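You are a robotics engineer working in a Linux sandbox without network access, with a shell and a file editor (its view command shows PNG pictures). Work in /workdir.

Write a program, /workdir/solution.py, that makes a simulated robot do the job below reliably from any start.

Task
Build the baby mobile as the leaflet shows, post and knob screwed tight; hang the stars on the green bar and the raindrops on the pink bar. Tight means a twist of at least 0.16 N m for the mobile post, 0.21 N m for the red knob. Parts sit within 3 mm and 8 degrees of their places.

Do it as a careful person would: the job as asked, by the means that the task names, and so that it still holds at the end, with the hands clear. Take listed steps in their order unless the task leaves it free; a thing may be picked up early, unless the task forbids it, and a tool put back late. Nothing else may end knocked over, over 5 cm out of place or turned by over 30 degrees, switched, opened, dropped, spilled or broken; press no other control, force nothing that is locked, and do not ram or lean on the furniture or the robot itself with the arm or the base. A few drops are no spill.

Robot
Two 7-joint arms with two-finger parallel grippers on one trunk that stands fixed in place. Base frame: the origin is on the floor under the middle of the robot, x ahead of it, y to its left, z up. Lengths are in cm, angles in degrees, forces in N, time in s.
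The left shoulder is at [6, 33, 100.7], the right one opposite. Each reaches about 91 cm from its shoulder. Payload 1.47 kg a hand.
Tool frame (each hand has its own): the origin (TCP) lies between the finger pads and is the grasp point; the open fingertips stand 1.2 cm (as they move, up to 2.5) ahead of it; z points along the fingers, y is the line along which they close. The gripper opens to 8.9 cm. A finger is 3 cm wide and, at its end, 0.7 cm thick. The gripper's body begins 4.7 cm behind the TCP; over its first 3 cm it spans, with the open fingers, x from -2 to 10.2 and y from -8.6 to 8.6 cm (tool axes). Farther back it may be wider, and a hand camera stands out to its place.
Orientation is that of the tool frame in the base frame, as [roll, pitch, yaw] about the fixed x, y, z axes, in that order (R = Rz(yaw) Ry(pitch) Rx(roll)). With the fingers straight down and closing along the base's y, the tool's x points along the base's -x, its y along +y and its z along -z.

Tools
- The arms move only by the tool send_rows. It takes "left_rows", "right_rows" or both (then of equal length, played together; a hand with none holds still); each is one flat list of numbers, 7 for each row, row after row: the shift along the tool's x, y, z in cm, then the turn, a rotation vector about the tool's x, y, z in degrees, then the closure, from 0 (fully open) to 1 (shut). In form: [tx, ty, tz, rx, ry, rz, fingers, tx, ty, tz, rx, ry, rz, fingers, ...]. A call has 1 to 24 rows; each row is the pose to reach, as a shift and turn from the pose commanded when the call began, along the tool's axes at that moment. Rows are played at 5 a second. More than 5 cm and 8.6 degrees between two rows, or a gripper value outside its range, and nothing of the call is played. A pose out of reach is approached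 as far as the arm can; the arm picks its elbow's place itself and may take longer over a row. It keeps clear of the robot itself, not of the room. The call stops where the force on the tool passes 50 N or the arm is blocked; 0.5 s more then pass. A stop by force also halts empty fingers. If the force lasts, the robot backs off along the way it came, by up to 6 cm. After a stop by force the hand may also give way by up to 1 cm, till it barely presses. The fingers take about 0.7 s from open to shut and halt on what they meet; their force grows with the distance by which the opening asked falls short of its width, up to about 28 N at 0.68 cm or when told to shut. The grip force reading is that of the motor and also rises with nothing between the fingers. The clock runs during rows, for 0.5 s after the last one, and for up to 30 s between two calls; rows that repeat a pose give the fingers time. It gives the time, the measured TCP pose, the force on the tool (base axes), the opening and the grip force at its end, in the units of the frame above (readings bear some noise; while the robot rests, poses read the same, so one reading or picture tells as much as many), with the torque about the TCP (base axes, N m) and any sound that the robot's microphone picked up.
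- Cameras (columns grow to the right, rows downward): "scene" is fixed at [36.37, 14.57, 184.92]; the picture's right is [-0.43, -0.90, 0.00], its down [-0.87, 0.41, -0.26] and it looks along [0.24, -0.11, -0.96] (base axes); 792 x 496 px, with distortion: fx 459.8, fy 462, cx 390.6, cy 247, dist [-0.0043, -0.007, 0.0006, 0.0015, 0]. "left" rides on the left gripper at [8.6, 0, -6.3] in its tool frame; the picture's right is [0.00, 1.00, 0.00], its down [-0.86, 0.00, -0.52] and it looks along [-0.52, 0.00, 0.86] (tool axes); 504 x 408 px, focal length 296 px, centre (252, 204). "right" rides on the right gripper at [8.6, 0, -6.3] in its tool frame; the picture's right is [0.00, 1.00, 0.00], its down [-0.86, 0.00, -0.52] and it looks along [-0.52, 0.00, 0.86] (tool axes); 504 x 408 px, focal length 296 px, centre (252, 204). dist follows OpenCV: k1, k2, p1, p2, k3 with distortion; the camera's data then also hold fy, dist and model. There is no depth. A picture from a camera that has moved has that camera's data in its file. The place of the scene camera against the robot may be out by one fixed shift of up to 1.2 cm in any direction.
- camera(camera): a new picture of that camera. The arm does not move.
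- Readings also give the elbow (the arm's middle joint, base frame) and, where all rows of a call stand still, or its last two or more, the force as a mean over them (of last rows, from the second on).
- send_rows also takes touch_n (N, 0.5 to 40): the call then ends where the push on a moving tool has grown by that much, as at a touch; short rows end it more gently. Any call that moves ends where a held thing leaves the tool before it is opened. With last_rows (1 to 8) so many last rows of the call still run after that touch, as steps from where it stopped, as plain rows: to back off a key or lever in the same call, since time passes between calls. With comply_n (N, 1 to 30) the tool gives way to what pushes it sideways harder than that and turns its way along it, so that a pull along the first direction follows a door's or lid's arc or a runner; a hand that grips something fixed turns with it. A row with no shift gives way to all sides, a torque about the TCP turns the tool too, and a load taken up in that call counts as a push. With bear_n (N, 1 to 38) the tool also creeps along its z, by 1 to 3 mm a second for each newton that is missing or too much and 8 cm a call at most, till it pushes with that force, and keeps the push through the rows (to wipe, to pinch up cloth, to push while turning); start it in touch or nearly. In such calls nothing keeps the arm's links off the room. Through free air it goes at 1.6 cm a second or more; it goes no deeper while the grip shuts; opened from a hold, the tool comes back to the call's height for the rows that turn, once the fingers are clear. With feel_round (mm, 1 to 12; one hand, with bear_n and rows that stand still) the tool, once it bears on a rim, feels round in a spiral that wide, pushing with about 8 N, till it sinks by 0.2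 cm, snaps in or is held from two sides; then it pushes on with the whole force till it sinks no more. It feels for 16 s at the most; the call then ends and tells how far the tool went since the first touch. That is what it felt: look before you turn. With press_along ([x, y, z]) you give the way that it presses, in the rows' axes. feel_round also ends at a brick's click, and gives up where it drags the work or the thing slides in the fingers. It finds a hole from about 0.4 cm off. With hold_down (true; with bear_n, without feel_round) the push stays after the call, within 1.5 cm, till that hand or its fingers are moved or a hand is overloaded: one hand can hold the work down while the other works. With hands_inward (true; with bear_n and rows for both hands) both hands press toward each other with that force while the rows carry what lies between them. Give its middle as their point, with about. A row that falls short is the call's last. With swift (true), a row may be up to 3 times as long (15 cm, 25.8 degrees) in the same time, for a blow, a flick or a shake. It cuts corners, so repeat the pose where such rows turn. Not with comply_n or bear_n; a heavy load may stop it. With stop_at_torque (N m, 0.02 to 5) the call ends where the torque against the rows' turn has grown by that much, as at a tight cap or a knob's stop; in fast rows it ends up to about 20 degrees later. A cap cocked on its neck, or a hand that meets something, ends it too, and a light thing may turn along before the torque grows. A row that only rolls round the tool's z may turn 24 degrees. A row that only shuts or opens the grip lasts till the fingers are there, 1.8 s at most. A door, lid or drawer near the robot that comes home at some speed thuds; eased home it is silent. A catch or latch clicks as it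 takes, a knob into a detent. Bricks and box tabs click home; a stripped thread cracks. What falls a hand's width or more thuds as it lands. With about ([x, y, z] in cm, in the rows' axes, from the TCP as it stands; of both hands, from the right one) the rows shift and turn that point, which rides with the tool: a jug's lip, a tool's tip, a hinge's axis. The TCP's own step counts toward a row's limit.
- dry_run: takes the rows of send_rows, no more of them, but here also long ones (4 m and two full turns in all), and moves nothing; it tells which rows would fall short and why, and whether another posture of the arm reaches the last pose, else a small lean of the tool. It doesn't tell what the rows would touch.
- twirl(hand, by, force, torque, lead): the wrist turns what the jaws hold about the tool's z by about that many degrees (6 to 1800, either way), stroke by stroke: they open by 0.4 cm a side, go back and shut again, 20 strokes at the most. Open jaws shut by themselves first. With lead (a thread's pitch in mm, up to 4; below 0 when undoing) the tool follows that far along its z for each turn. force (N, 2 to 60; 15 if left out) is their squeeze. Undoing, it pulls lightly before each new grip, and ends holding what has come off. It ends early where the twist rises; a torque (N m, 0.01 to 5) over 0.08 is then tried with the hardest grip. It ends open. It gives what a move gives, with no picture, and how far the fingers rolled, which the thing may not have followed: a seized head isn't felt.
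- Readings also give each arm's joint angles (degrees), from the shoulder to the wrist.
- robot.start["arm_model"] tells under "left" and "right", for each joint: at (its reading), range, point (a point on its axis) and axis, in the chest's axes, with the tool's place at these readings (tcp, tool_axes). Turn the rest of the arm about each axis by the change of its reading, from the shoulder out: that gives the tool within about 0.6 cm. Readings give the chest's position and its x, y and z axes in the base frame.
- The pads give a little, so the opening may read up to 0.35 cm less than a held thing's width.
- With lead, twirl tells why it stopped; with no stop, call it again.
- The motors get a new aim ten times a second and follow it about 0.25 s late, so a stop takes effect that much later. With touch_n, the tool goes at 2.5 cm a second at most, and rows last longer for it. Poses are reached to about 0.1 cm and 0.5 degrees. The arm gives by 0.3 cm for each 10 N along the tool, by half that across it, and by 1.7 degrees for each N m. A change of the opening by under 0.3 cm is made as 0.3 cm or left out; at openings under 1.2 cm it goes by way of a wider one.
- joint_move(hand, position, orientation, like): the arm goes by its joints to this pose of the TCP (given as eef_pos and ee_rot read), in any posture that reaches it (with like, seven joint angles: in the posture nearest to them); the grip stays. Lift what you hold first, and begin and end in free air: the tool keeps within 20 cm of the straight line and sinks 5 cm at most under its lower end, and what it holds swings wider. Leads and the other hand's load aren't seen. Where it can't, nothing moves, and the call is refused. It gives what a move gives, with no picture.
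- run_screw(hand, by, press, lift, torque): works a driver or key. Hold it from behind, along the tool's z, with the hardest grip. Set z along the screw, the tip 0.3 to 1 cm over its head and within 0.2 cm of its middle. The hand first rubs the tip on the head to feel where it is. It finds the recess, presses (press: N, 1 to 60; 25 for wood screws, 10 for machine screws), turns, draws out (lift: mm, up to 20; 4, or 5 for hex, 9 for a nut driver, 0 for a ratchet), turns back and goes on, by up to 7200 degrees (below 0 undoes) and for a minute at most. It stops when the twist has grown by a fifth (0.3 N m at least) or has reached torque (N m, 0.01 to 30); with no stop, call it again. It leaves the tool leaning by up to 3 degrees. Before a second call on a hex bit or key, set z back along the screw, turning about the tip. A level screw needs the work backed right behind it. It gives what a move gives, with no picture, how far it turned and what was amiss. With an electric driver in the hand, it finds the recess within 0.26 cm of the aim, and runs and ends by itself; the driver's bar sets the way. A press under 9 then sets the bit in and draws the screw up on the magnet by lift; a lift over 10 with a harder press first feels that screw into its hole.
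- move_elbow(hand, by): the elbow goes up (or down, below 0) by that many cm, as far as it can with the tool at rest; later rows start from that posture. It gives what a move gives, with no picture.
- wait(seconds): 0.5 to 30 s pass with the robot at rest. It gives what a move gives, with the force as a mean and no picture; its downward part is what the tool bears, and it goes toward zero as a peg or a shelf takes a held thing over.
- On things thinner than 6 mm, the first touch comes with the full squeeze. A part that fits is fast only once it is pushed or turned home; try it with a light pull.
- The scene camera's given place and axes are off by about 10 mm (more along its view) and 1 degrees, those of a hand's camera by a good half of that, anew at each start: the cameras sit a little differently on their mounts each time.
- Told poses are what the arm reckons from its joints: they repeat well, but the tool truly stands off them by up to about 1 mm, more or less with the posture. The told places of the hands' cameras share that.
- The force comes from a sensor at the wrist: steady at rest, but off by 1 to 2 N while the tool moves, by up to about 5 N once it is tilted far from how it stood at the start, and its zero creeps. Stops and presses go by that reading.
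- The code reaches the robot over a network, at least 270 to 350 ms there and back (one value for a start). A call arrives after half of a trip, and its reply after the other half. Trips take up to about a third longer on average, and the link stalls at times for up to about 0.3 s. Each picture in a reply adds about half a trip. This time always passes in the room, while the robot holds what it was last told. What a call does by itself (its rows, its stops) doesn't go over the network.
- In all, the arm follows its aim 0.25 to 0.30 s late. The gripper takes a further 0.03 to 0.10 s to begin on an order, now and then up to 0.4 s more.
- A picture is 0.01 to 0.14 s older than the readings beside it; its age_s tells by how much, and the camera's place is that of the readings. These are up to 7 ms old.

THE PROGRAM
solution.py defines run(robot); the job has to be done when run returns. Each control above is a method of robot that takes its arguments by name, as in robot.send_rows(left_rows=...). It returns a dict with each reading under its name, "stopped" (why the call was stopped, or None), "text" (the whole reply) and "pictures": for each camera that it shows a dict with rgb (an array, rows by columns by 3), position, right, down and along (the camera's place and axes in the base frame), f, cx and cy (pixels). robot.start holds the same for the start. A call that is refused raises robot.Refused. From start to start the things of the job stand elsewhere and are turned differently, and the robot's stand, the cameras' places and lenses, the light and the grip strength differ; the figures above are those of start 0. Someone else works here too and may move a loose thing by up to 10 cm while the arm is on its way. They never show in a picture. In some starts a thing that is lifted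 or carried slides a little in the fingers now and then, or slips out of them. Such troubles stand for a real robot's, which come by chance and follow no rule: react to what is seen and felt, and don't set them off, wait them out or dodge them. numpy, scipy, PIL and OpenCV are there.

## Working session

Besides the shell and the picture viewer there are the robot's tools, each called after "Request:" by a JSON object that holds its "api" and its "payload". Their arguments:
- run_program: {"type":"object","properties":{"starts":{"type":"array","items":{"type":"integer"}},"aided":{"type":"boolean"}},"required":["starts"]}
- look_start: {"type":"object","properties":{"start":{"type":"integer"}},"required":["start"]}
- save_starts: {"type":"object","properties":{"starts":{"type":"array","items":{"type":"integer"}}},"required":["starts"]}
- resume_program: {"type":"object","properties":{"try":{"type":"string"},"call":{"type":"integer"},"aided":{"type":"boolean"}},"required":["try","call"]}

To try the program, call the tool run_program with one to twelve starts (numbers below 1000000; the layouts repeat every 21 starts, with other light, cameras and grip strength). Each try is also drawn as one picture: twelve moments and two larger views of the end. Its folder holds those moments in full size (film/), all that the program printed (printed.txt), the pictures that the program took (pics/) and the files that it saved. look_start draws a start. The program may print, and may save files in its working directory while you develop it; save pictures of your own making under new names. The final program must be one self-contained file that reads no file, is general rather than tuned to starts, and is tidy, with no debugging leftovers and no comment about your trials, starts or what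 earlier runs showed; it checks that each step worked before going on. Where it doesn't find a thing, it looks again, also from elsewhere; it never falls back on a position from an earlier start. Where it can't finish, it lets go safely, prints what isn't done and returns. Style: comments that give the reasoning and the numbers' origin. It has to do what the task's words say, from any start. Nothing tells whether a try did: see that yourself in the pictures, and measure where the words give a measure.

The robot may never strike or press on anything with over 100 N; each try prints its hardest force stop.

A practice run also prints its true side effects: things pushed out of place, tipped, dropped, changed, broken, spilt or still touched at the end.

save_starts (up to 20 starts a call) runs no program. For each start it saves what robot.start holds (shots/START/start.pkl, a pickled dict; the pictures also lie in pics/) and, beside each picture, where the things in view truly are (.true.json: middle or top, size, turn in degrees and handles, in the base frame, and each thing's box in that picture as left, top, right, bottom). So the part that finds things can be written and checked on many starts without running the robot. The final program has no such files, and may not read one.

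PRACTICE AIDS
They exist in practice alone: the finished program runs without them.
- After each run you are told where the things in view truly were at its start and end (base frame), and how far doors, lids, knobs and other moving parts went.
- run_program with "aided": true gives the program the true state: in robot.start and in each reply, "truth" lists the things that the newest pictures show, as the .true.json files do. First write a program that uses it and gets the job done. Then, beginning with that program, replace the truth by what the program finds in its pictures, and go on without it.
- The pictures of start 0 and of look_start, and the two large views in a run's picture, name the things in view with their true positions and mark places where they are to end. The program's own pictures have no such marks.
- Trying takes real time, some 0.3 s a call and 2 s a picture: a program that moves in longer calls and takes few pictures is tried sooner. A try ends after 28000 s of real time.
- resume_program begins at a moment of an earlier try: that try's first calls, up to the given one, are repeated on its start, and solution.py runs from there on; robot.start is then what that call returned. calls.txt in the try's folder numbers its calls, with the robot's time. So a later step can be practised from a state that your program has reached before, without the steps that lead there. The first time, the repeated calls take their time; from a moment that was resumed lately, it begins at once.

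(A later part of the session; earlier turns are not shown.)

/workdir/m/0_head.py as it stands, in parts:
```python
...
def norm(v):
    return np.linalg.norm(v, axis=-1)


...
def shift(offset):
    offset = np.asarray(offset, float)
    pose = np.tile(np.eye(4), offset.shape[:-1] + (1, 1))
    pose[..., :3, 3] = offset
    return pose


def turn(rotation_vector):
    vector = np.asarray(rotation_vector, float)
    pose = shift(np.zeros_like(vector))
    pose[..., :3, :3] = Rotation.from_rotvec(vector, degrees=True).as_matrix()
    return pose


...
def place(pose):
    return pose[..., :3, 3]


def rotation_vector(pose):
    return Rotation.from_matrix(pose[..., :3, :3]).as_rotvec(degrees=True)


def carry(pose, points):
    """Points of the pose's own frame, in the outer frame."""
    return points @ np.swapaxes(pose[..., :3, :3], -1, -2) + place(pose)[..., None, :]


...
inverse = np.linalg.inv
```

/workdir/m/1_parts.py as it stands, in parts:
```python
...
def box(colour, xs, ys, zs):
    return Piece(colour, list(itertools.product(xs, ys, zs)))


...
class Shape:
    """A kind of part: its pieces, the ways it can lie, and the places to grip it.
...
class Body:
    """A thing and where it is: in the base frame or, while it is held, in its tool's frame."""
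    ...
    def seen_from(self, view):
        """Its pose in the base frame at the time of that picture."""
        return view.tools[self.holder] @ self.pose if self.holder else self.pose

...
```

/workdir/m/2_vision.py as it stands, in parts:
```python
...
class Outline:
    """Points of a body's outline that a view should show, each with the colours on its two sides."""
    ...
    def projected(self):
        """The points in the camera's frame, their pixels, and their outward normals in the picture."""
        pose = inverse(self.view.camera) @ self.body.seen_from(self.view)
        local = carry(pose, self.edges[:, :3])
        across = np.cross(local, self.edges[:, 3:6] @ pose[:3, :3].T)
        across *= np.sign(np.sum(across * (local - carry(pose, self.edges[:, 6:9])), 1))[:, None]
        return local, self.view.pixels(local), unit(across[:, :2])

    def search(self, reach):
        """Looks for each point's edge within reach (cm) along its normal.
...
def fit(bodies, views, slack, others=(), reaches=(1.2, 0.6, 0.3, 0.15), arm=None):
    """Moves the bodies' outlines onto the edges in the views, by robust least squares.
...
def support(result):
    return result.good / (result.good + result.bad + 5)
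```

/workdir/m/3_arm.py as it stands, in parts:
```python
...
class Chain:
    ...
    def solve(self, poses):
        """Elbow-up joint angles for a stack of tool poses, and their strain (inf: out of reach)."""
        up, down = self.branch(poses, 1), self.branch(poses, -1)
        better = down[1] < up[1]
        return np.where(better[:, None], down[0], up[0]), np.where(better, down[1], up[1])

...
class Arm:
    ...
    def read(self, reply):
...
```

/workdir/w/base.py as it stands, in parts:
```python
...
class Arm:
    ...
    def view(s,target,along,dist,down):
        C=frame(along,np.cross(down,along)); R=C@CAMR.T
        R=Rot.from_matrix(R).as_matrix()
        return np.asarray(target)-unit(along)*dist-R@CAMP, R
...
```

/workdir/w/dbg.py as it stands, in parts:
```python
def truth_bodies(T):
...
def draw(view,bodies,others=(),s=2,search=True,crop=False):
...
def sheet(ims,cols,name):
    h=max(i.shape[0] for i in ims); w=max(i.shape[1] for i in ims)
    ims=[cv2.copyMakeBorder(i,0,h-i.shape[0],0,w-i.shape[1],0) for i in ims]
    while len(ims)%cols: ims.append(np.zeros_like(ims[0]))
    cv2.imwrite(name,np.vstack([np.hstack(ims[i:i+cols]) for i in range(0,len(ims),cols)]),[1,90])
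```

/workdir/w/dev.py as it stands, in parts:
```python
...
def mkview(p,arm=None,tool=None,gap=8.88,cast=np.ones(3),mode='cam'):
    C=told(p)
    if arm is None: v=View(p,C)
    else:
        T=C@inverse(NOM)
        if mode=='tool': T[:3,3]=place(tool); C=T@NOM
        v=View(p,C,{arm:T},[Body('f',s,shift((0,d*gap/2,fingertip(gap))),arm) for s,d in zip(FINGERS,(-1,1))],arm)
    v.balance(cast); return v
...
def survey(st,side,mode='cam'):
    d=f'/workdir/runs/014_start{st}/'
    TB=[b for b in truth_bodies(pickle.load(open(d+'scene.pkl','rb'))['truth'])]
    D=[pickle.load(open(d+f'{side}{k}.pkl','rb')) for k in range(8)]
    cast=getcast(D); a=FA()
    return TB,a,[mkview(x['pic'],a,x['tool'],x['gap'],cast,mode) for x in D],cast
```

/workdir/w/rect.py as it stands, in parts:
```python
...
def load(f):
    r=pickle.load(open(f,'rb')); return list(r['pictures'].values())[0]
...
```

View /workdir/w/a.jpg

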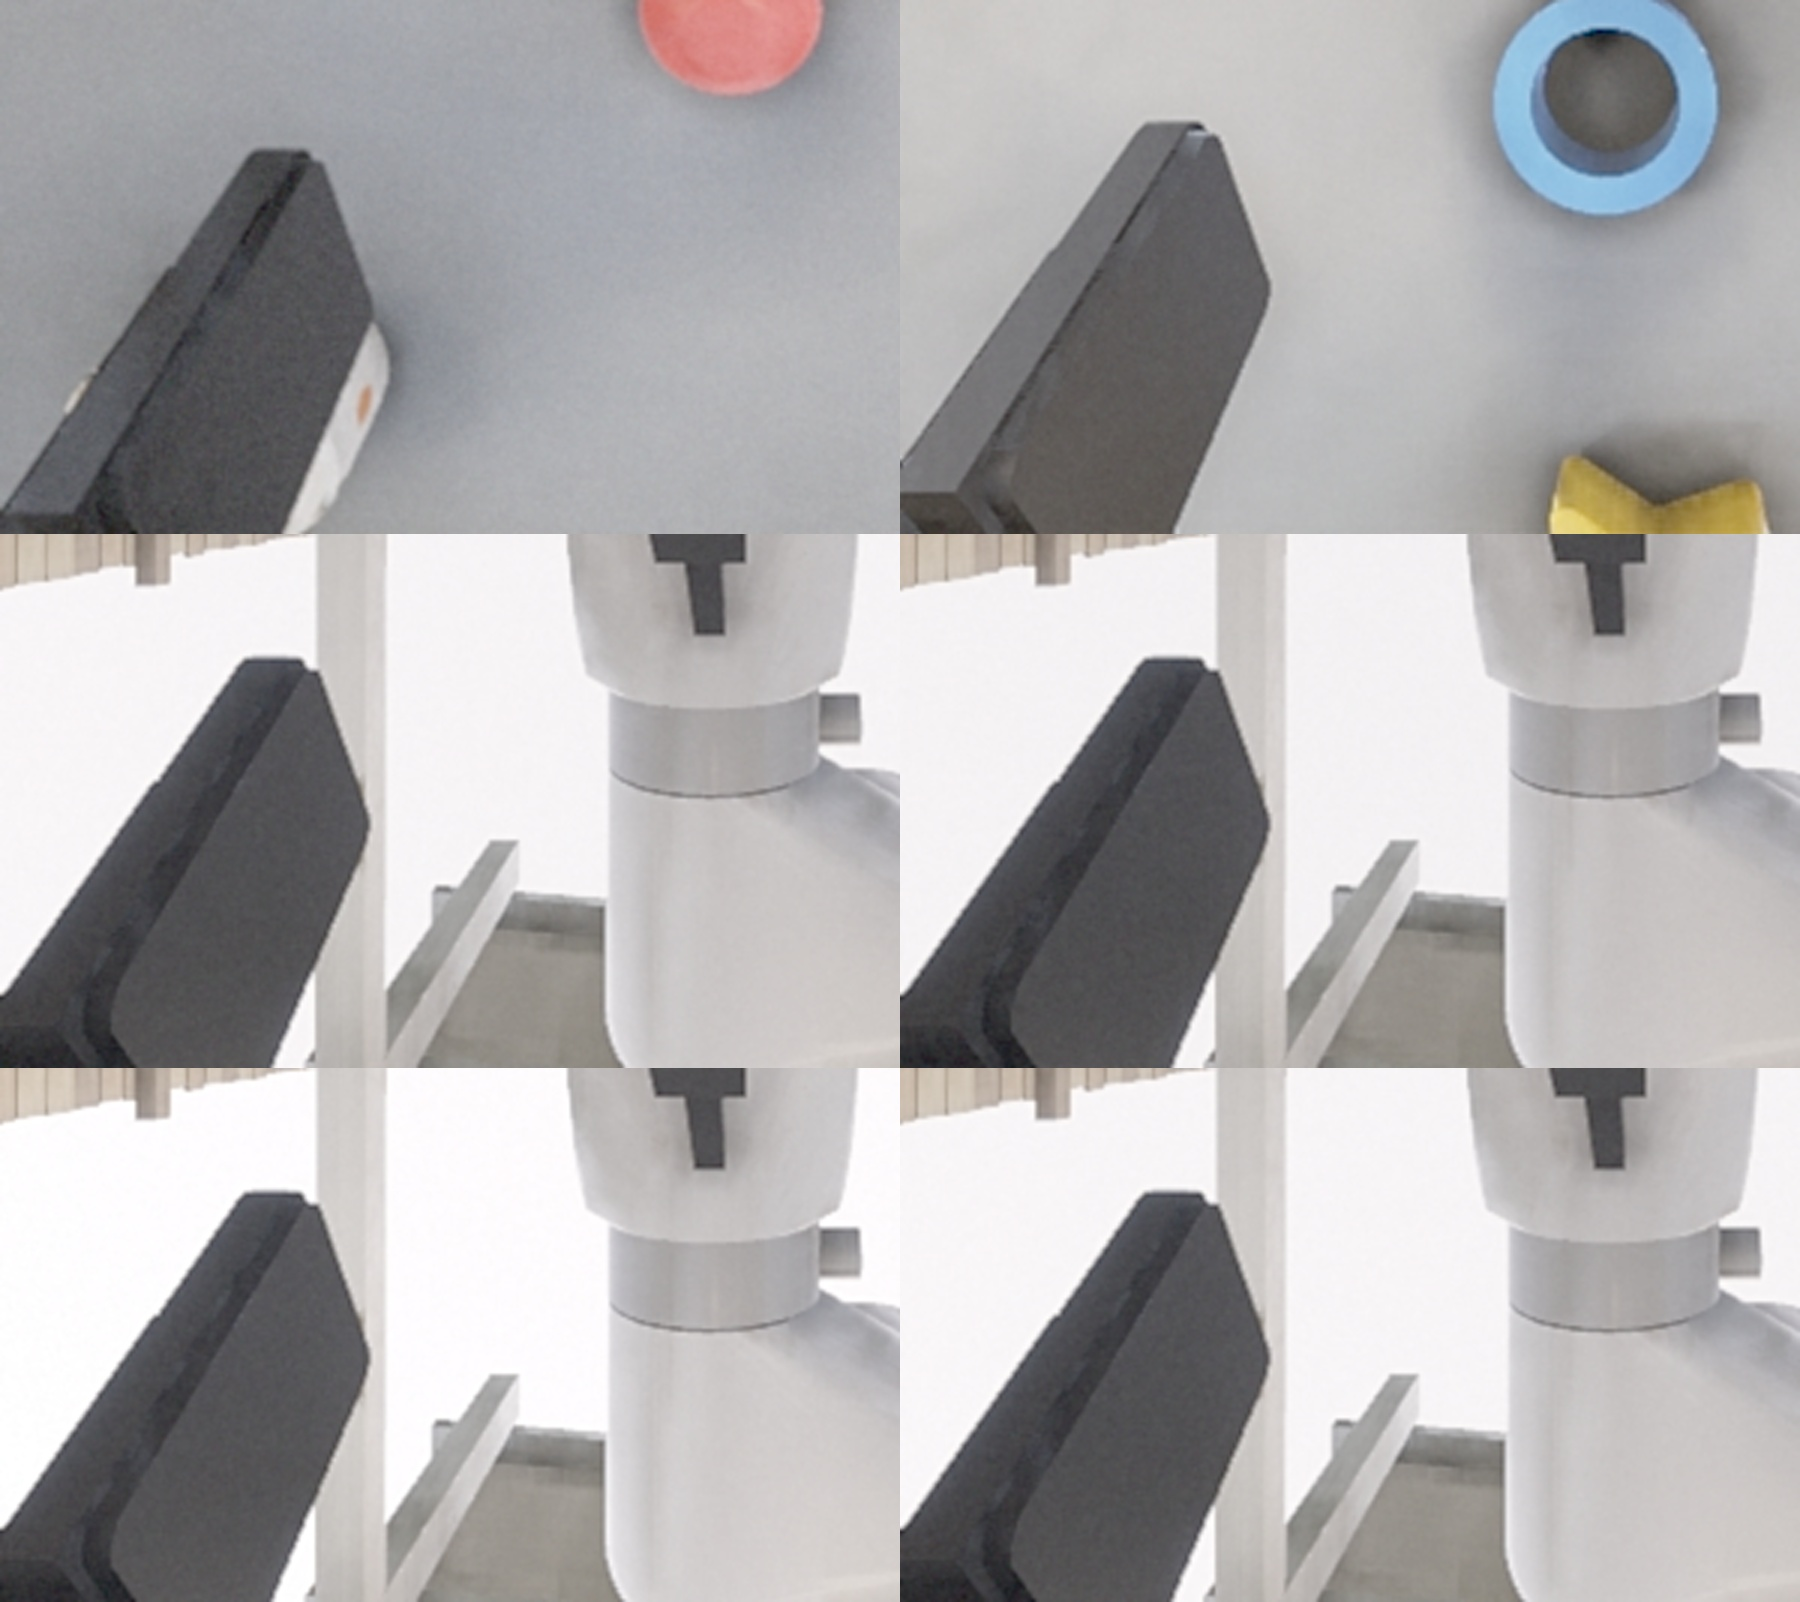

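```bash
cd /workdir; cat > w/t1.py <<'E'
exec(open('/workdir/w/dev.py').read())
from scipy.optimize import least_squares
def fingers(p):
    a,b,pd,t,d,tip=p
    return [Shape('black',[box('black',(-a,a),(s*pd,s*(pd+t)),(tip-4.5,tip)),box('black',(-b,b),(0,s*pd),(tip-4.5,tip-d))]) for s in(-1,1)]
p=np.array([1.6,1.5,0.2,0.55,0.05,0.0])
cams=[]
for st in (0,3,6,10,13,41):
    for side in ('left','right'):
        TB,a,V,cast=survey(st,side,'tool')
        B=[b for b in TB if b.name not in('leaflet','post','knob','drum')]; O=[b for b in TB if b not in B]
        fit(B,V,[1e-4]*6,O,reaches=(2,1.2,0.6,0.3,0.15,0.15),arm=a)
        rgb=np.median([v.rgb for v in V],0).astype(np.float32)
        cams.append((a.mount.copy(),rgb,V[0].matrix))
        print(st,side,place(a.mount),rotation_vector(a.mount))
pickle.dump(cams,open('w/cams.pkl','wb'))
ims=[]
for mount,rgb,K in cams[:6]:
    v=V[0]; v.rgb=rgb; a.mount=mount; v.fingers=[]
    F=[Body('f',s,shift((0,d*4.44,1.26)),a) for s,d in zip(fingers(p),(-1,1))]
    ims.append(draw(v,F,s=2)[460:])
sheet(ims,2,'w/a.jpg')
E
python w/t1.py
```

```text
0 left [ 0.67  0.07 -0.56] [-0.11 -0.21 -0.64]
0 right [ 0.26  0.37 -0.41] [ 0.86 -0.21 -0.62]
3 left [-0.2   0.01 -0.42] [ 0.09 -0.03  0.4 ]
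3 right [-0.38  0.91  0.54] [ 0.65 -0.35  0.39]
6 left [0.27 0.78 0.44] [ 0.28 -0.3   0.34]
6 right [-0.13  0.18  0.7 ] [-0.09 -0.13 -0.53]
10 left [ 0.14 -0.16  1.17] [ 0.29 -0.3  -0.43]
10 right [0.   0.56 1.19] [ 0.09  0.14 -0.38]
13 left [-0.11 -0.5   0.04] [0.38 0.18 0.23]
13 right [ 0.04  0.23 -0.94] [-0.23  0.04 -0.1 ]
41 left [ 0.05 -0.1   0.84] [ 0.48 -0.1   0.44]
41 right [-0.38  0.29 -0.66] [0.04 0.53 0.33]
```

View /workdir/w/a.jpg

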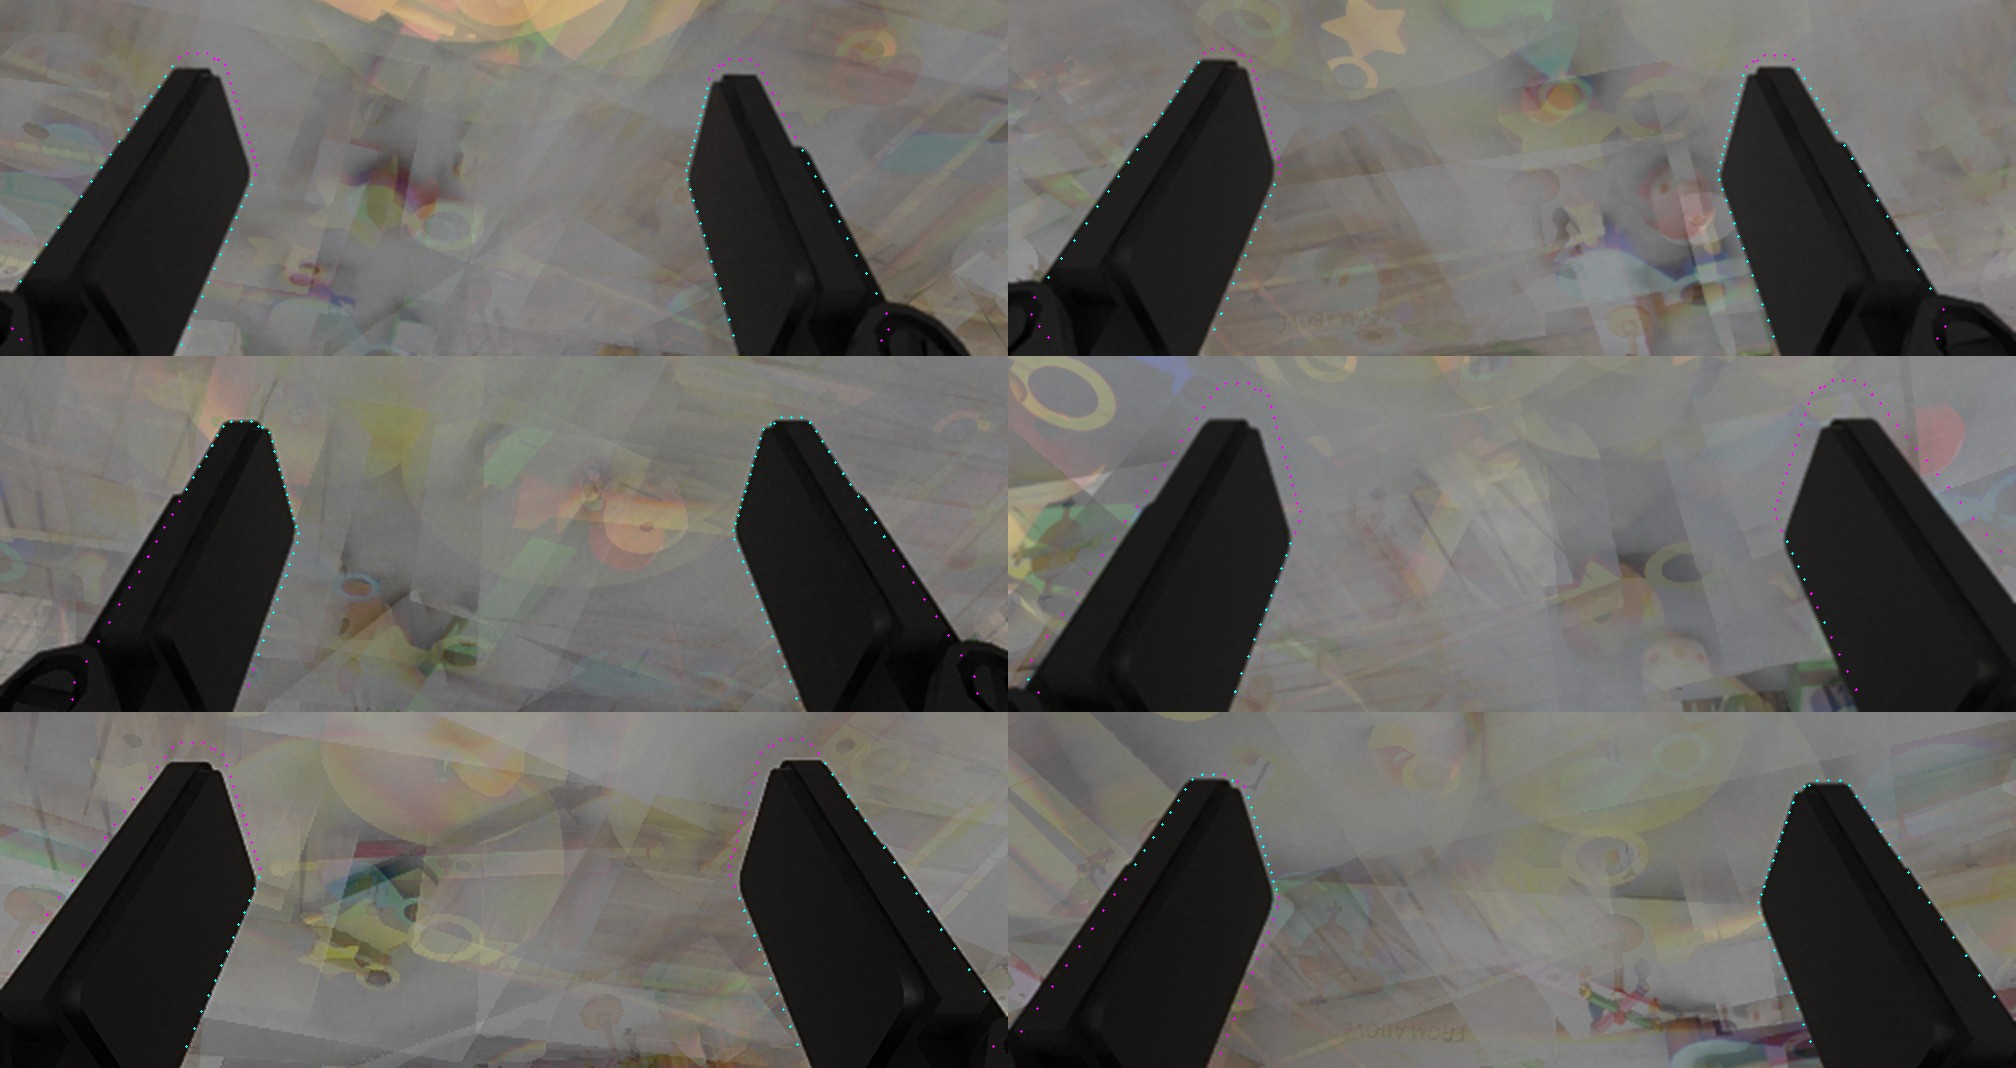

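```bash
cd /workdir; cat > w/t2.py <<'E'
exec(open('/workdir/w/dev.py').read())
from scipy.optimize import least_squares
def fingers(p):
    a,b,pd,t,d,tip=p
    return [Shape('black',[box('black',(-a,a),(s*pd,s*(pd+t)),(tip-3.0,tip)),box('black',(-b,b),(0,s*pd),(tip-4.5,tip-d))]) for s in(-1,1)]
p=np.array([1.6,1.5,0.2,0.55,0.05,0.0])
cams=pickle.load(open('w/cams.pkl','rb'))
TB,a,V,cast=survey(0,'left','tool')
ims=[]
for mount,rgb,K in cams:
    v=V[0]; v.rgb=rgb; a.mount=mount.copy(); v.fingers=[]
    F=[Body('f',s,shift((0,d*4.44,1.26)),a) for s,d in zip(fingers(p),(-1,1))]
    r=fit(F,[v],[1e-4]*6,reaches=(1.2,1.2,0.6,0.3,0.15,0.08),arm=a)
    print(place(mount),rotation_vector(mount),'->',place(a.mount),rotation_vector(a.mount),[round(support(x),2) for x in r])
    ims.append(draw(v,F,s=2)[460:])
sheet(ims[:6],2,'w/a.jpg')
E
python w/t2.py
```

```text
[ 0.67  0.07 -0.56] [-0.11 -0.21 -0.64] -> [ 0.67 -0.03 -0.41] [ 0.1  -0.02 -0.36] [np.float64(0.77), np.float64(0.58)]
[ 0.26  0.37 -0.41] [ 0.86 -0.21 -0.62] -> [ 0.26  0.19 -0.18] [ 0.1  -0.05 -0.43] [np.float64(0.74), np.float64(0.59)]
[-0.2   0.01 -0.42] [ 0.09 -0.03  0.4 ] -> [-0.2   0.14 -0.33] [ 0.06 -0.07  0.13] [np.float64(0.63), np.float64(0.66)]
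[-0.38  0.91  0.54] [ 0.65 -0.35  0.39] -> [-0.4   0.36  0.9 ] [ 0.16 -0.27 -0.2 ] [np.float64(0.75), np.float64(0.76)]
[0.27 0.78 0.44] [ 0.28 -0.3   0.34] -> [0.1  0.55 0.7 ] [0.15 0.14 0.17] [np.float64(0.8), np.float64(0.78)]
[-0.13  0.18  0.7 ] [-0.09 -0.13 -0.53] -> [-0.05  0.25  0.77] [ 0.23 -0.21 -0.28] [np.float64(0.79), np.float64(0.79)]
[ 0.14 -0.16  1.17] [ 0.29 -0.3  -0.43] -> [ 0.09 -0.24  1.41] [ 0.37 -0.08 -0.25] [np.float64(0.88), np.float64(0.75)]
[0.   0.56 1.19] [ 0.09  0.14 -0.38] -> [0.07 0.54 1.2 ] [ 0.07 -0.08 -0.32] [np.float64(0.81), np.float64(0.81)]
[-0.11 -0.5   0.04] [0.38 0.18 0.23] -> [-0.06 -0.54  0.19] [0.23 0.01 0.12] [np.float64(0.57), np.float64(0.61)]
[ 0.04  0.23 -0.94] [-0.23  0.04 -0.1 ] -> [ 0.03  0.19 -0.74] [-0.03 -0.01 -0.09] [np.float64(0.62), np.float64(0.68)]
[ 0.05 -0.1   0.84] [ 0.48 -0.1   0.44] -> [ 0.06 -0.19  1.  ] [0.34 0.11 0.19] [np.float64(0.74), np.float64(0.8)]
[-0.38  0.29 -0.66] [0.04 0.53 0.33] -> [-0.2   0.16 -0.39] [ 0.03 -0.    0.2 ] [np.float64(0.63), np.float64(0.71)]
```

View /workdir/w/a.jpg

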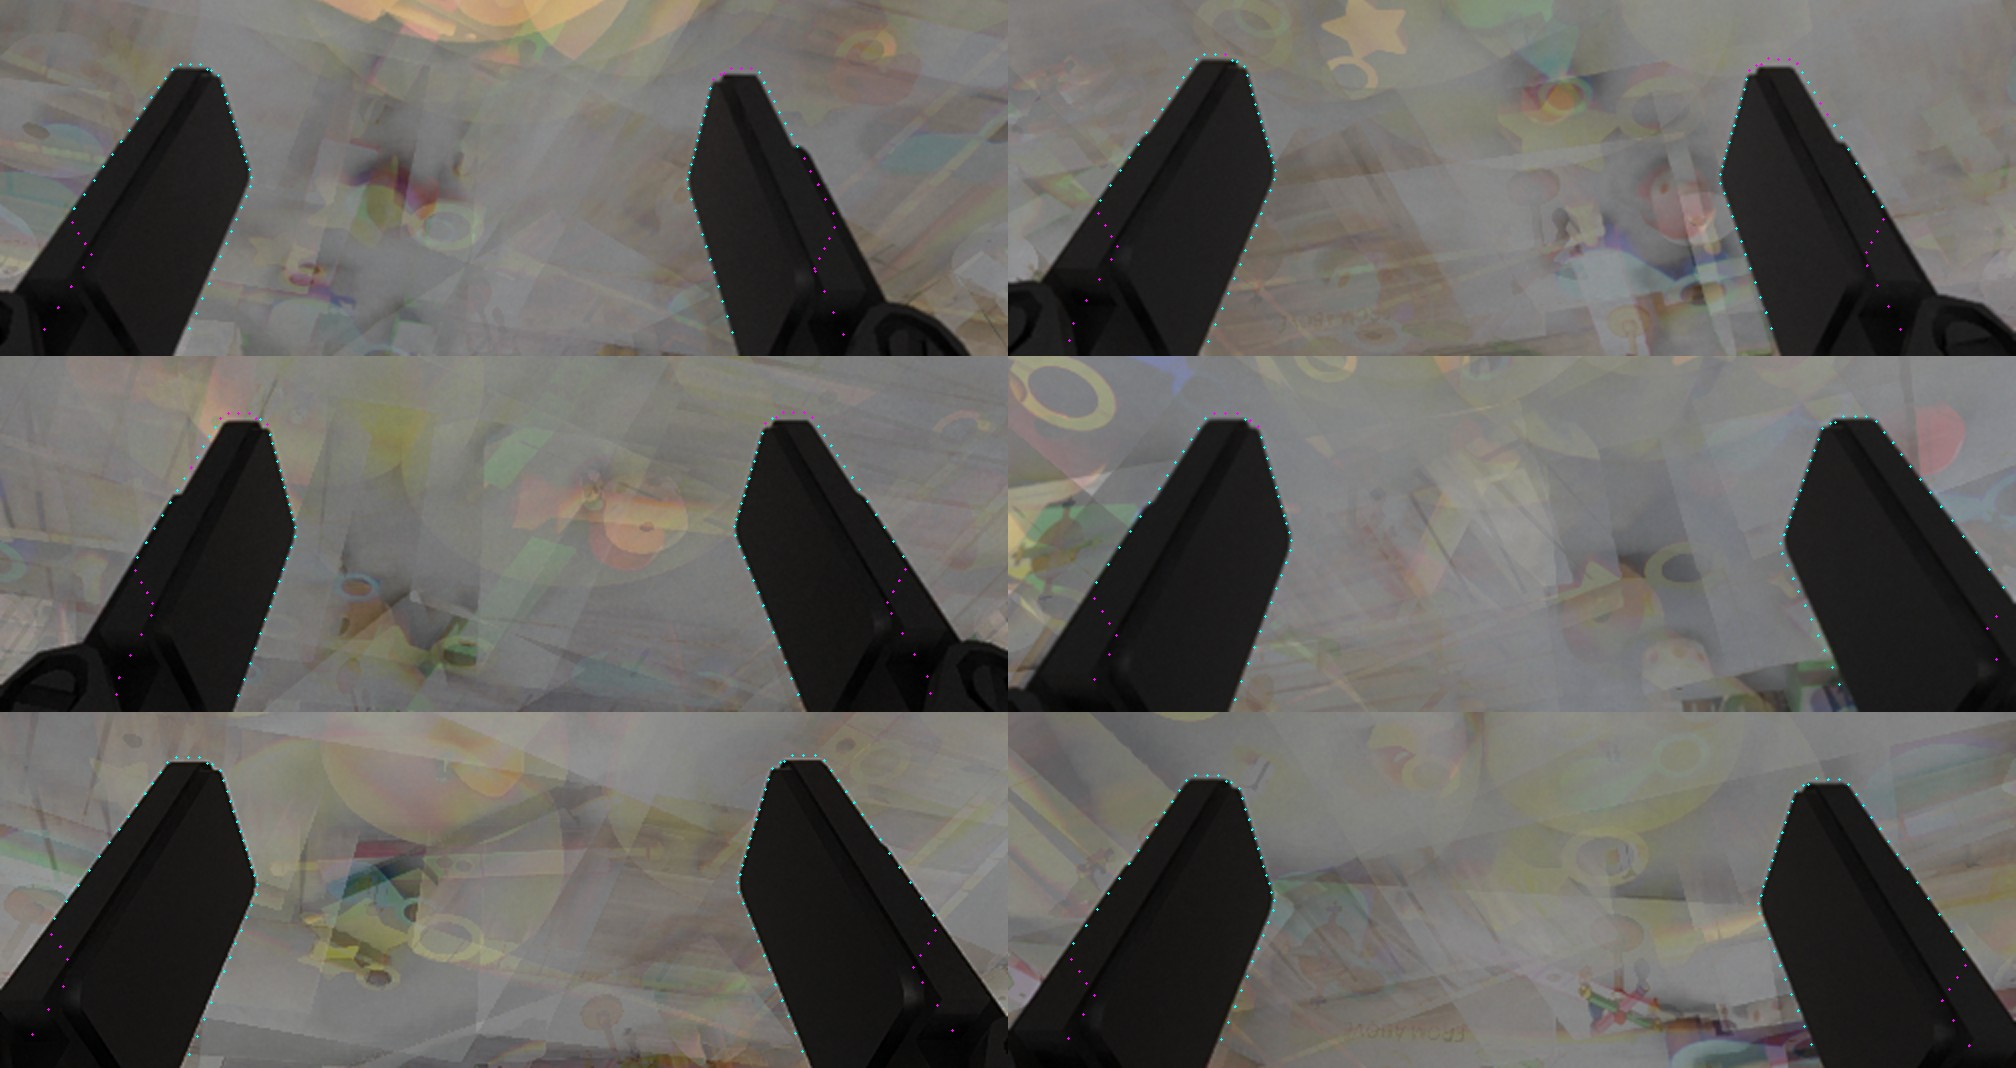

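```bash
cd /workdir; cat > w/ba.py <<'E'
exec(open('/workdir/w/dev.py').read())
from scipy.optimize import least_squares
def measure(view,body,others,reach=0.15):
    """returns model points (body frame), dirs, normals px, measured px, weights, piece idx"""
    o=Outline(view,body,others)
    if not len(o.edges): return None
    l,px,n=o.projected(); l,n,off,m=o.search(reach)
    C=np.array([p.centre for p in body.shape.pieces])
    idx=norm(o.edges[:,None,6:9]-C).argmin(1)
    k=m>0.5
    return dict(P=o.edges[k,:3],n=n[k],px=(px+off[:,None]*n)[k],idx=idx[k],off=off[k],T=inverse(view.told)@body.seen_from(view),outer=o.outer[k])
def fingers(p):
    a,b,pd,t,d,tip=p
    return [Shape('black',[box('black',(-a,a),(s*pd,s*(pd+t)),(tip-4.5,tip)),box('black',(-b,b),(0,s*pd),(tip-4.5,tip-d))]) for s in(-1,1)]
def proj(L,c):
    x=L[:,:2]/L[:,2:]; r2=(x**2).sum(1,keepdims=True)
    return x*(1+c[3]*r2)*296.3*(1+c[0])+np.array([251.5+c[1],203.5+c[2]])
E
cat > w/t3.py <<'E'
exec(open('/workdir/w/ba.py').read())
p=np.array([1.5,1.42,0.2,0.55,0.05,0.0])
cams=pickle.load(open('w/cams.pkl','rb')); i=0; data=[]
for st in (0,3,6,10,13,41):
    for side in ('left','right'):
        TB,a,V,cast=survey(st,side,'tool'); a.mount=cams[i][0].copy()
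        B=[b for b in TB if b.name not in('leaflet','post','knob','drum')]
        M=[dict(m,view=k,name=b.name) for k,v in enumerate(V) for b in B for m in [measure(v,b,[x for x in TB if x is not b])] if m]
        v=V[0]; v.rgb=cams[i][1]; v.fingers=[]
        F=[Body('f',s,shift((0,d*4.44,1.26)),a) for s,d in zip(fingers(p),(-1,1))]
        fit(F,[v],[1e-4]*6,reaches=(1.2,1.2,0.6,0.3,0.15,0.08),arm=a)
        FM=[measure(v,f,[],0.12) for f in F]
        for m in FM:
            k=(m['P'][:,2]>-1.2)|((m['P'][:,0]<0)&(m['P'][:,2]>-4))
            for key in('P','n','px','idx','off'): m[key]=m[key][k]
        data.append((st,side,M,FM,a.mount.copy())); i+=1
pickle.dump(data,open('w/data.pkl','wb'))
E
python w/t3.py
cat > w/t4.py <<'E'
exec(open('/workdir/w/ba.py').read())
data=pickle.load(open('w/data.pkl','rb'))
p0=np.array([1.5,1.42,0.2,0.55,0.05,0.0])
def fpts(m,p,s):
    P=m['P'].copy(); pl=m['idx']==0
    P[:,0]*=np.where(pl,p[0]/p0[0],p[1]/p0[1])
    y=P[:,1]*s; y=np.where(y<=p0[2]+1e-6,y*p[2]/p0[2],p[2]+(y-p0[2])*p[3]/p0[3]); P[:,1]=y*s
    P[:,2]+=p[5]-np.where(pl,0,p[4]-p0[4]); return P
def res(x,free,split=False):
    p=x[:6]; bias=x[6]; out=[]; 
    for i,(st,side,M,FM,m0) in enumerate(data):
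        c=x[7+11*i:18+11*i]; Mi=inverse(shift(c[:3])@turn(c[3:6]))
        r=np.concatenate([np.sum((m['px']-proj(carry(Mi@m['T'],m['P']),c[6:10]))*m['n'],1)-bias-c[10] for m in M])
        rf=np.concatenate([np.sum((m['px']-proj(carry(Mi@m['T'],fpts(m,p,s)),c[6:10]))*m['n'],1) for m,s in zip(FM,(-1,1))])
        if split: out.append((r,rf)); continue
        out+= [r*0.3,rf*2,c[6:]/free]
    return out if split else np.concatenate(out+[(p-p0)/0.3])
for name,free in (('none',[1e-5,1e-3,1e-3,1e-5,1e-3]),('f',[.02,1e-3,1e-3,1e-5,1e-3]),('all',[.02,5,5,.03,1])):
    x=np.r_[p0,0,np.concatenate([np.r_[place(d[4]),rotation_vector(d[4]),0,0,0,0,0] for d in data])]
    for it in range(5):
        r=res(x,np.array(free)); J=np.zeros((len(r),len(x)))
        for j in range(7): e=np.zeros(len(x)); e[j]=1e-4; J[:,j]=(res(x+e,np.array(free))-r)/1e-4
        sizes=np.cumsum([0]+[len(a)+len(b)+5 for a,b in res(x,None,True)])
        for j in range(11):
            e=np.zeros(len(x)); e[7+j::11]=1e-5; d=(res(x+e,np.array(free))-r)/1e-5
            for i in range(12): J[sizes[i]:sizes[i+1],7+11*i+j]=d[sizes[i]:sizes[i+1]]
        w=1/(1+(r/(1.5 if it<2 else .7))**2)
        for i in range(12): w[sizes[i+1]-5:sizes[i+1]]=1
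        x-=np.linalg.solve(J.T@(J*w[:,None]),J.T@(r*w))
    print(name,x[:7].round(3).tolist())
    for i,(r,rf) in enumerate(res(x,None,True)):
        c=x[7+11*i:18+11*i]; print(data[i][:2],c[:6],np.round(c[6]*100,2),c[7:9],np.round(c[9:],3),'mad',np.median(abs(r)).round(2),np.median(abs(rf)).round(2))
E
python w/t4.py
```

```text
none [1.612, 1.425, 0.068, 0.615, -0.107, -0.417, -0.506]
(0, 'left') [ 0.72  0.07 -0.6  -0.16 -0.32 -0.65] 0.0 [-0.  0.] [0. 0.] mad 0.85 0.12
(0, 'right') [ 0.31  0.45 -0.48  0.94 -0.3  -0.62] 0.0 [-0.  0.] [0. 0.] mad 1.0 0.1
(3, 'left') [-0.18  0.3  -0.59  0.47 -0.09  0.4 ] 0.0 [-0.  0.] [ 0. -0.] mad 1.01 0.23
(3, 'right') [-0.33  0.52  0.69 -0.01 -0.47  0.32] -0.0 [ 0. -0.] [0. 0.] mad 1.14 0.18
(6, 'left') [ 0.18  0.71  0.47  0.16 -0.19  0.25] -0.0 [ 0. -0.] [-0. -0.] mad 0.7 0.19
(6, 'right') [-0.06  0.42  0.58  0.25 -0.28 -0.49] 0.0 [0. 0.] [ 0. -0.] mad 1.23 0.19
(10, 'left') [ 0.13 -0.08  1.19  0.38 -0.28 -0.41] -0.0 [-0. -0.] [-0. -0.] mad 0.86 0.2
(10, 'right') [ 0.04  0.75  0.99  0.38  0.07 -0.4 ] 0.0 [0. 0.] [ 0. -0.] mad 0.76 0.25
(13, 'left') [-0.09 -0.44 -0.08  0.45  0.15  0.15] 0.0 [-0.  0.] [0. 0.] mad 0.74 0.17
(13, 'right') [ 0.02  0.26 -0.99 -0.22  0.08 -0.06] 0.0 [0. 0.] [0. 0.] mad 1.01 0.07
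(41, 'left') [ 0.15  0.02  0.77  0.65 -0.26  0.51] -0.0 [0. 0.] [ 0. -0.] mad 0.79 0.1
(41, 'right') [-0.28  0.27 -0.63  0.04  0.39  0.34] -0.0 [-0.  0.] [0. 0.] mad 1.04 0.11
f [1.61, 1.41, 0.08, 0.618, -0.091, -0.444, -0.503]
(0, 'left') [ 0.72  0.08 -0.69 -0.15 -0.32 -0.65] 0.34 [-0.  0.] [0. 0.] mad 0.86 0.09
(0, 'right') [ 0.31  0.46 -0.58  0.96 -0.3  -0.63] 0.47 [-0.  0.] [0. 0.] mad 0.98 0.1
(3, 'left') [-0.18  0.31 -0.73  0.47 -0.09  0.38] 0.67 [-0.  0.] [-0. -0.] mad 0.99 0.21
(3, 'right') [-0.33  0.53  0.64 -0.   -0.46  0.32] 0.13 [ 0. -0.] [0. 0.] mad 1.15 0.16
(6, 'left') [ 0.18  0.73  0.47  0.22 -0.2   0.24] -0.31 [-0. -0.] [-0. -0.] mad 0.72 0.17
(6, 'right') [-0.06  0.43  0.47  0.27 -0.28 -0.48] 0.53 [0. 0.] [ 0. -0.] mad 1.26 0.19
(10, 'left') [ 0.13 -0.07  1.16  0.39 -0.29 -0.4 ] -0.12 [-0.  0.] [-0. -0.] mad 0.84 0.23
(10, 'right') [ 0.04  0.76  0.85  0.34  0.04 -0.41] 0.83 [0. 0.] [ 0. -0.] mad 0.72 0.16
(13, 'left') [-0.08 -0.43 -0.22  0.47  0.13  0.16] 0.72 [-0.  0.] [-0.  0.] mad 0.7 0.12
(13, 'right') [ 0.02  0.27 -1.1  -0.2   0.08 -0.06] 0.51 [0. 0.] [0. 0.] mad 0.98 0.08
(41, 'left') [ 0.15  0.03  0.7   0.67 -0.26  0.52] 0.22 [0. 0.] [ 0. -0.] mad 0.8 0.1
(41, 'right') [-0.28  0.29 -0.69  0.05  0.39  0.34] 0.16 [-0.  0.] [0. 0.] mad 1.04 0.12
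all [1.622, 1.401, 0.078, 0.614, -0.094, -0.544, -0.505]
(0, 'left') [ 0.71  0.16 -0.77 -0.48 -0.3  -0.66] 0.16 [-0.07  2.61] [0.01 0.07] mad 0.83 0.11
(0, 'right') [ 0.3   0.53 -0.69  0.86 -0.28 -0.64] 0.41 [-0.07  1.26] [0.01 0.29] mad 0.9 0.1
(3, 'left') [-0.19  0.43 -0.81 -0.32 -0.04  0.38] 1.03 [0.09 5.77] [-0.   -0.17] mad 0.89 0.19
(3, 'right') [-0.33  0.58  0.5   0.17 -0.35  0.32] 0.26 [ 0.68 -0.57] [0.01 0.15] mad 1.06 0.19
(6, 'left') [ 0.18  0.78  0.34  0.29 -0.24  0.23] 0.12 [-0.23 -0.13] [-0.   -0.33] mad 0.8 0.16
(6, 'right') [-0.06  0.53  0.41 -0.5  -0.01 -0.46] 0.59 [1.47 5.6 ] [ 0.   -0.06] mad 1.21 0.11
(10, 'left') [ 0.13  0.01  1.06  0.12 -0.35 -0.41] 0.5 [-0.4  2.3] [-0.01  0.01] mad 0.89 0.2
(10, 'right') [ 0.04  0.85  0.78 -0.2   0.21 -0.41] 0.8 [0.94 4.13] [ 0.01 -0.05] mad 0.72 0.19
(13, 'left') [-0.09 -0.34 -0.3  -0.02  0.05  0.15] 0.97 [-0.56  3.76] [-0.    0.05] mad 0.69 0.15
(13, 'right') [ 0.02  0.33 -1.2  -0.22  0.23 -0.05] 0.29 [0.98 0.74] [0.01 0.17] mad 0.96 0.11
(41, 'left') [ 0.15  0.1   0.59  0.53 -0.17  0.51] 0.45 [0.5  1.39] [ 0.   -0.13] mad 0.82 0.1
(41, 'right') [-0.28  0.36 -0.79 -0.23  0.34  0.35] 0.19 [-0.28  2.34] [0.01 0.01] mad 1.02 0.12
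```

```bash
cd /workdir; cat > w/t4.py <<'E'
exec(open('/workdir/w/ba.py').read())
data=pickle.load(open('w/data.pkl','rb'))
p0=np.array([1.5,1.42,0.2,0.55,0.05,0.0,0,0,0]); N=len(p0)+1
def fpts(m,p,s):
    P=m['P'].copy(); pl=m['idx']==0
    P[:,0]*=np.where(pl,p[0]/p0[0],p[1]/p0[1])
    y=P[:,1]*s; y=np.where(y<=p0[2]+1e-6,y*p[2]/p0[2],p[2]+(y-p0[2])*p[3]/p0[3]); P[:,1]=(y+p[6]+p[8]*P[:,2])*s
    P[:,2]+=p[5]-np.where(pl,0,p[4]-p0[4]); P[:,0]+=p[7]; return P
def res(x,free,split=False):
    p=x[:N-1]; bias=x[N-1]; out=[]; 
    for i,(st,side,M,FM,m0) in enumerate(data):
        c=x[N+11*i:N+11+11*i]; Mi=inverse(shift(c[:3])@turn(c[3:6]))
        r=np.concatenate([np.sum((m['px']-proj(carry(Mi@m['T'],m['P']),c[6:10]))*m['n'],1)-bias-c[10] for m in M])
        rf=np.concatenate([np.sum((m['px']-proj(carry(Mi@m['T'],fpts(m,p,s)),c[6:10]))*m['n'],1) for m,s in zip(FM,(-1,1))])
        if split: out.append((r,rf)); continue
        out+= [r*0.3,rf*2,c[6:]/free]
    return out if split else np.concatenate(out+[(p-p0)/PS])
free=[1e-5,1e-3,1e-3,1e-5,1e-3]
for PS in ([.3]*6+[.3,1e-4,1e-5],[.3]*6+[.3,.3,.05]):
    x=np.r_[p0,0,np.concatenate([np.r_[place(d[4]),rotation_vector(d[4]),0,0,0,0,0] for d in data])]
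    for it in range(6):
        r=res(x,np.array(free)); J=np.zeros((len(r),len(x)))
        for j in range(N): e=np.zeros(len(x)); e[j]=1e-6; J[:,j]=(res(x+e,np.array(free))-r)/1e-6
        sizes=np.cumsum([0]+[len(a)+len(b)+5 for a,b in res(x,None,True)])
        for j in range(11):
            e=np.zeros(len(x)); e[N+j::11]=1e-5; d=(res(x+e,np.array(free))-r)/1e-5
            for i in range(12): J[sizes[i]:sizes[i+1],N+11*i+j]=d[sizes[i]:sizes[i+1]]
        w=1/(1+(r/(1.5 if it<2 else .7))**2)
        for i in range(12): w[sizes[i+1]-5:sizes[i+1]]=1
        w[sizes[-1]:]=1
        x-=np.linalg.solve(J.T@(J*w[:,None]),J.T@(r*w))
    print(x[:N].round(3).tolist())
    for i,(r,rf) in enumerate(res(x,None,True)):
        c=x[N+11*i:N+11+11*i]; print(data[i][:2],c[:6],'mad',np.median(abs(r)).round(2),np.median(abs(rf)).round(2))
    print(x[N:].reshape(12,11).mean(0))
E
python w/t4.py
```

```text
[1.611, 1.392, 0.081, 0.613, -0.089, -0.446, -0.026, -0.0, 0.0, -0.51]
(0, 'left') [ 0.72  0.11 -0.6  -0.1  -0.31 -0.65] mad 0.84 0.09
(0, 'right') [ 0.31  0.48 -0.47  1.   -0.3  -0.63] mad 1.0 0.1
(3, 'left') [-0.18  0.33 -0.59  0.52 -0.09  0.39] mad 1.0 0.21
(3, 'right') [-0.32  0.55  0.69  0.05 -0.48  0.33] mad 1.15 0.15
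(6, 'left') [ 0.18  0.74  0.48  0.2  -0.19  0.24] mad 0.7 0.18
(6, 'right') [-0.06  0.44  0.58  0.3  -0.28 -0.5 ] mad 1.25 0.16
(10, 'left') [ 0.13 -0.05  1.18  0.43 -0.28 -0.41] mad 0.86 0.18
(10, 'right') [ 0.04  0.78  0.99  0.42  0.06 -0.41] mad 0.77 0.22
(13, 'left') [-0.09 -0.4  -0.08  0.52  0.14  0.15] mad 0.74 0.16
(13, 'right') [ 0.02  0.29 -0.98 -0.16  0.08 -0.06] mad 1.01 0.08
(41, 'left') [ 0.15  0.05  0.77  0.71 -0.26  0.52] mad 0.8 0.09
(41, 'right') [-0.28  0.3  -0.63  0.09  0.39  0.34] mad 1.05 0.13
[ 0.05  0.3   0.11  0.33 -0.13 -0.06  0.    0.    0.    0.   -0.  ]
[1.623, 1.396, 0.077, 0.617, -0.096, -0.408, 0.002, -0.049, 0.003, -0.509]
(0, 'left') [ 0.72  0.11 -0.6  -0.1  -0.32 -0.65] mad 0.85 0.09
(0, 'right') [ 0.31  0.48 -0.48  1.   -0.3  -0.63] mad 1.0 0.1
(3, 'left') [-0.18  0.33 -0.6   0.53 -0.09  0.39] mad 1.0 0.2
(3, 'right') [-0.32  0.55  0.69  0.06 -0.48  0.33] mad 1.15 0.15
(6, 'left') [ 0.18  0.74  0.48  0.21 -0.19  0.24] mad 0.7 0.16
(6, 'right') [-0.06  0.45  0.58  0.3  -0.27 -0.5 ] mad 1.24 0.18
(10, 'left') [ 0.13 -0.06  1.19  0.43 -0.28 -0.41] mad 0.86 0.21
(10, 'right') [ 0.04  0.79  0.99  0.43  0.06 -0.41] mad 0.77 0.24
(13, 'left') [-0.09 -0.4  -0.08  0.51  0.15  0.15] mad 0.75 0.15
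(13, 'right') [ 0.02  0.29 -0.99 -0.16  0.08 -0.06] mad 1.02 0.09
(41, 'left') [ 0.15  0.05  0.77  0.71 -0.26  0.52] mad 0.8 0.1
(41, 'right') [-0.28  0.31 -0.63  0.1   0.39  0.34] mad 1.05 0.14
[ 0.05  0.3   0.11  0.33 -0.13 -0.06  0.    0.    0.    0.    0.  ]
```

```bash
cd /workdir; cat > w/t5.py <<'E'
exec(open('/workdir/w/dev.py').read())
TB,a,V,cast=survey(41,'left','tool')
M=shift([0.15,0.05,0.77])@turn([0.71,-0.26,0.52])
ims=[]
for f in sorted(glob.glob('runs/013_start41/*.pkl')):
    D=pickle.load(open(f,'rb'))
    if f.endswith('drum0.pkl'): print(D.keys())
    name=os.path.basename(f)[:-5]
    a.mount=M.copy()
    v=mkview(D['pic'],a,None,D['gap'] if 'gap' in D else 3,cast,'cam')
    T=truth_bodies(D['truth']); 
    b=[x for x in T if x.name==name]
    if not b: continue
    b=b[0]; t=[x for x in D['truth'] if name in x['name']][0]
    r=fit([b],[v],[.5,.5,.5,2,2,2],[x for x in T if x is not b],reaches=(.6,.3,.15,.1))[0]
    tool=v.tools[a]
    print(f[-10:],'truth in tool',place(inverse(tool)@b.pose),'err in tool',(place(r.body.pose)-place(b.pose))@tool[:3,:3],round(support(r),2),t['tilt'])
    ims.append(draw(v,[r.body],[x for x in T if x is not b],s=1))
sheet(ims,4,'w/a.jpg')
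E
python w/t5.py
```

```text
dict_keys(['stopped', 'text', 'taken', 'truth', 'pictures'])Traceback (most recent call last):
  File "/workdir/w/t5.py", line 10, in <module>
    v=mkview(D['pic'],a,None,D['gap'] if 'gap' in D else 3,cast,'cam')
             ~^^^^^^^
KeyError: 'pic'
```

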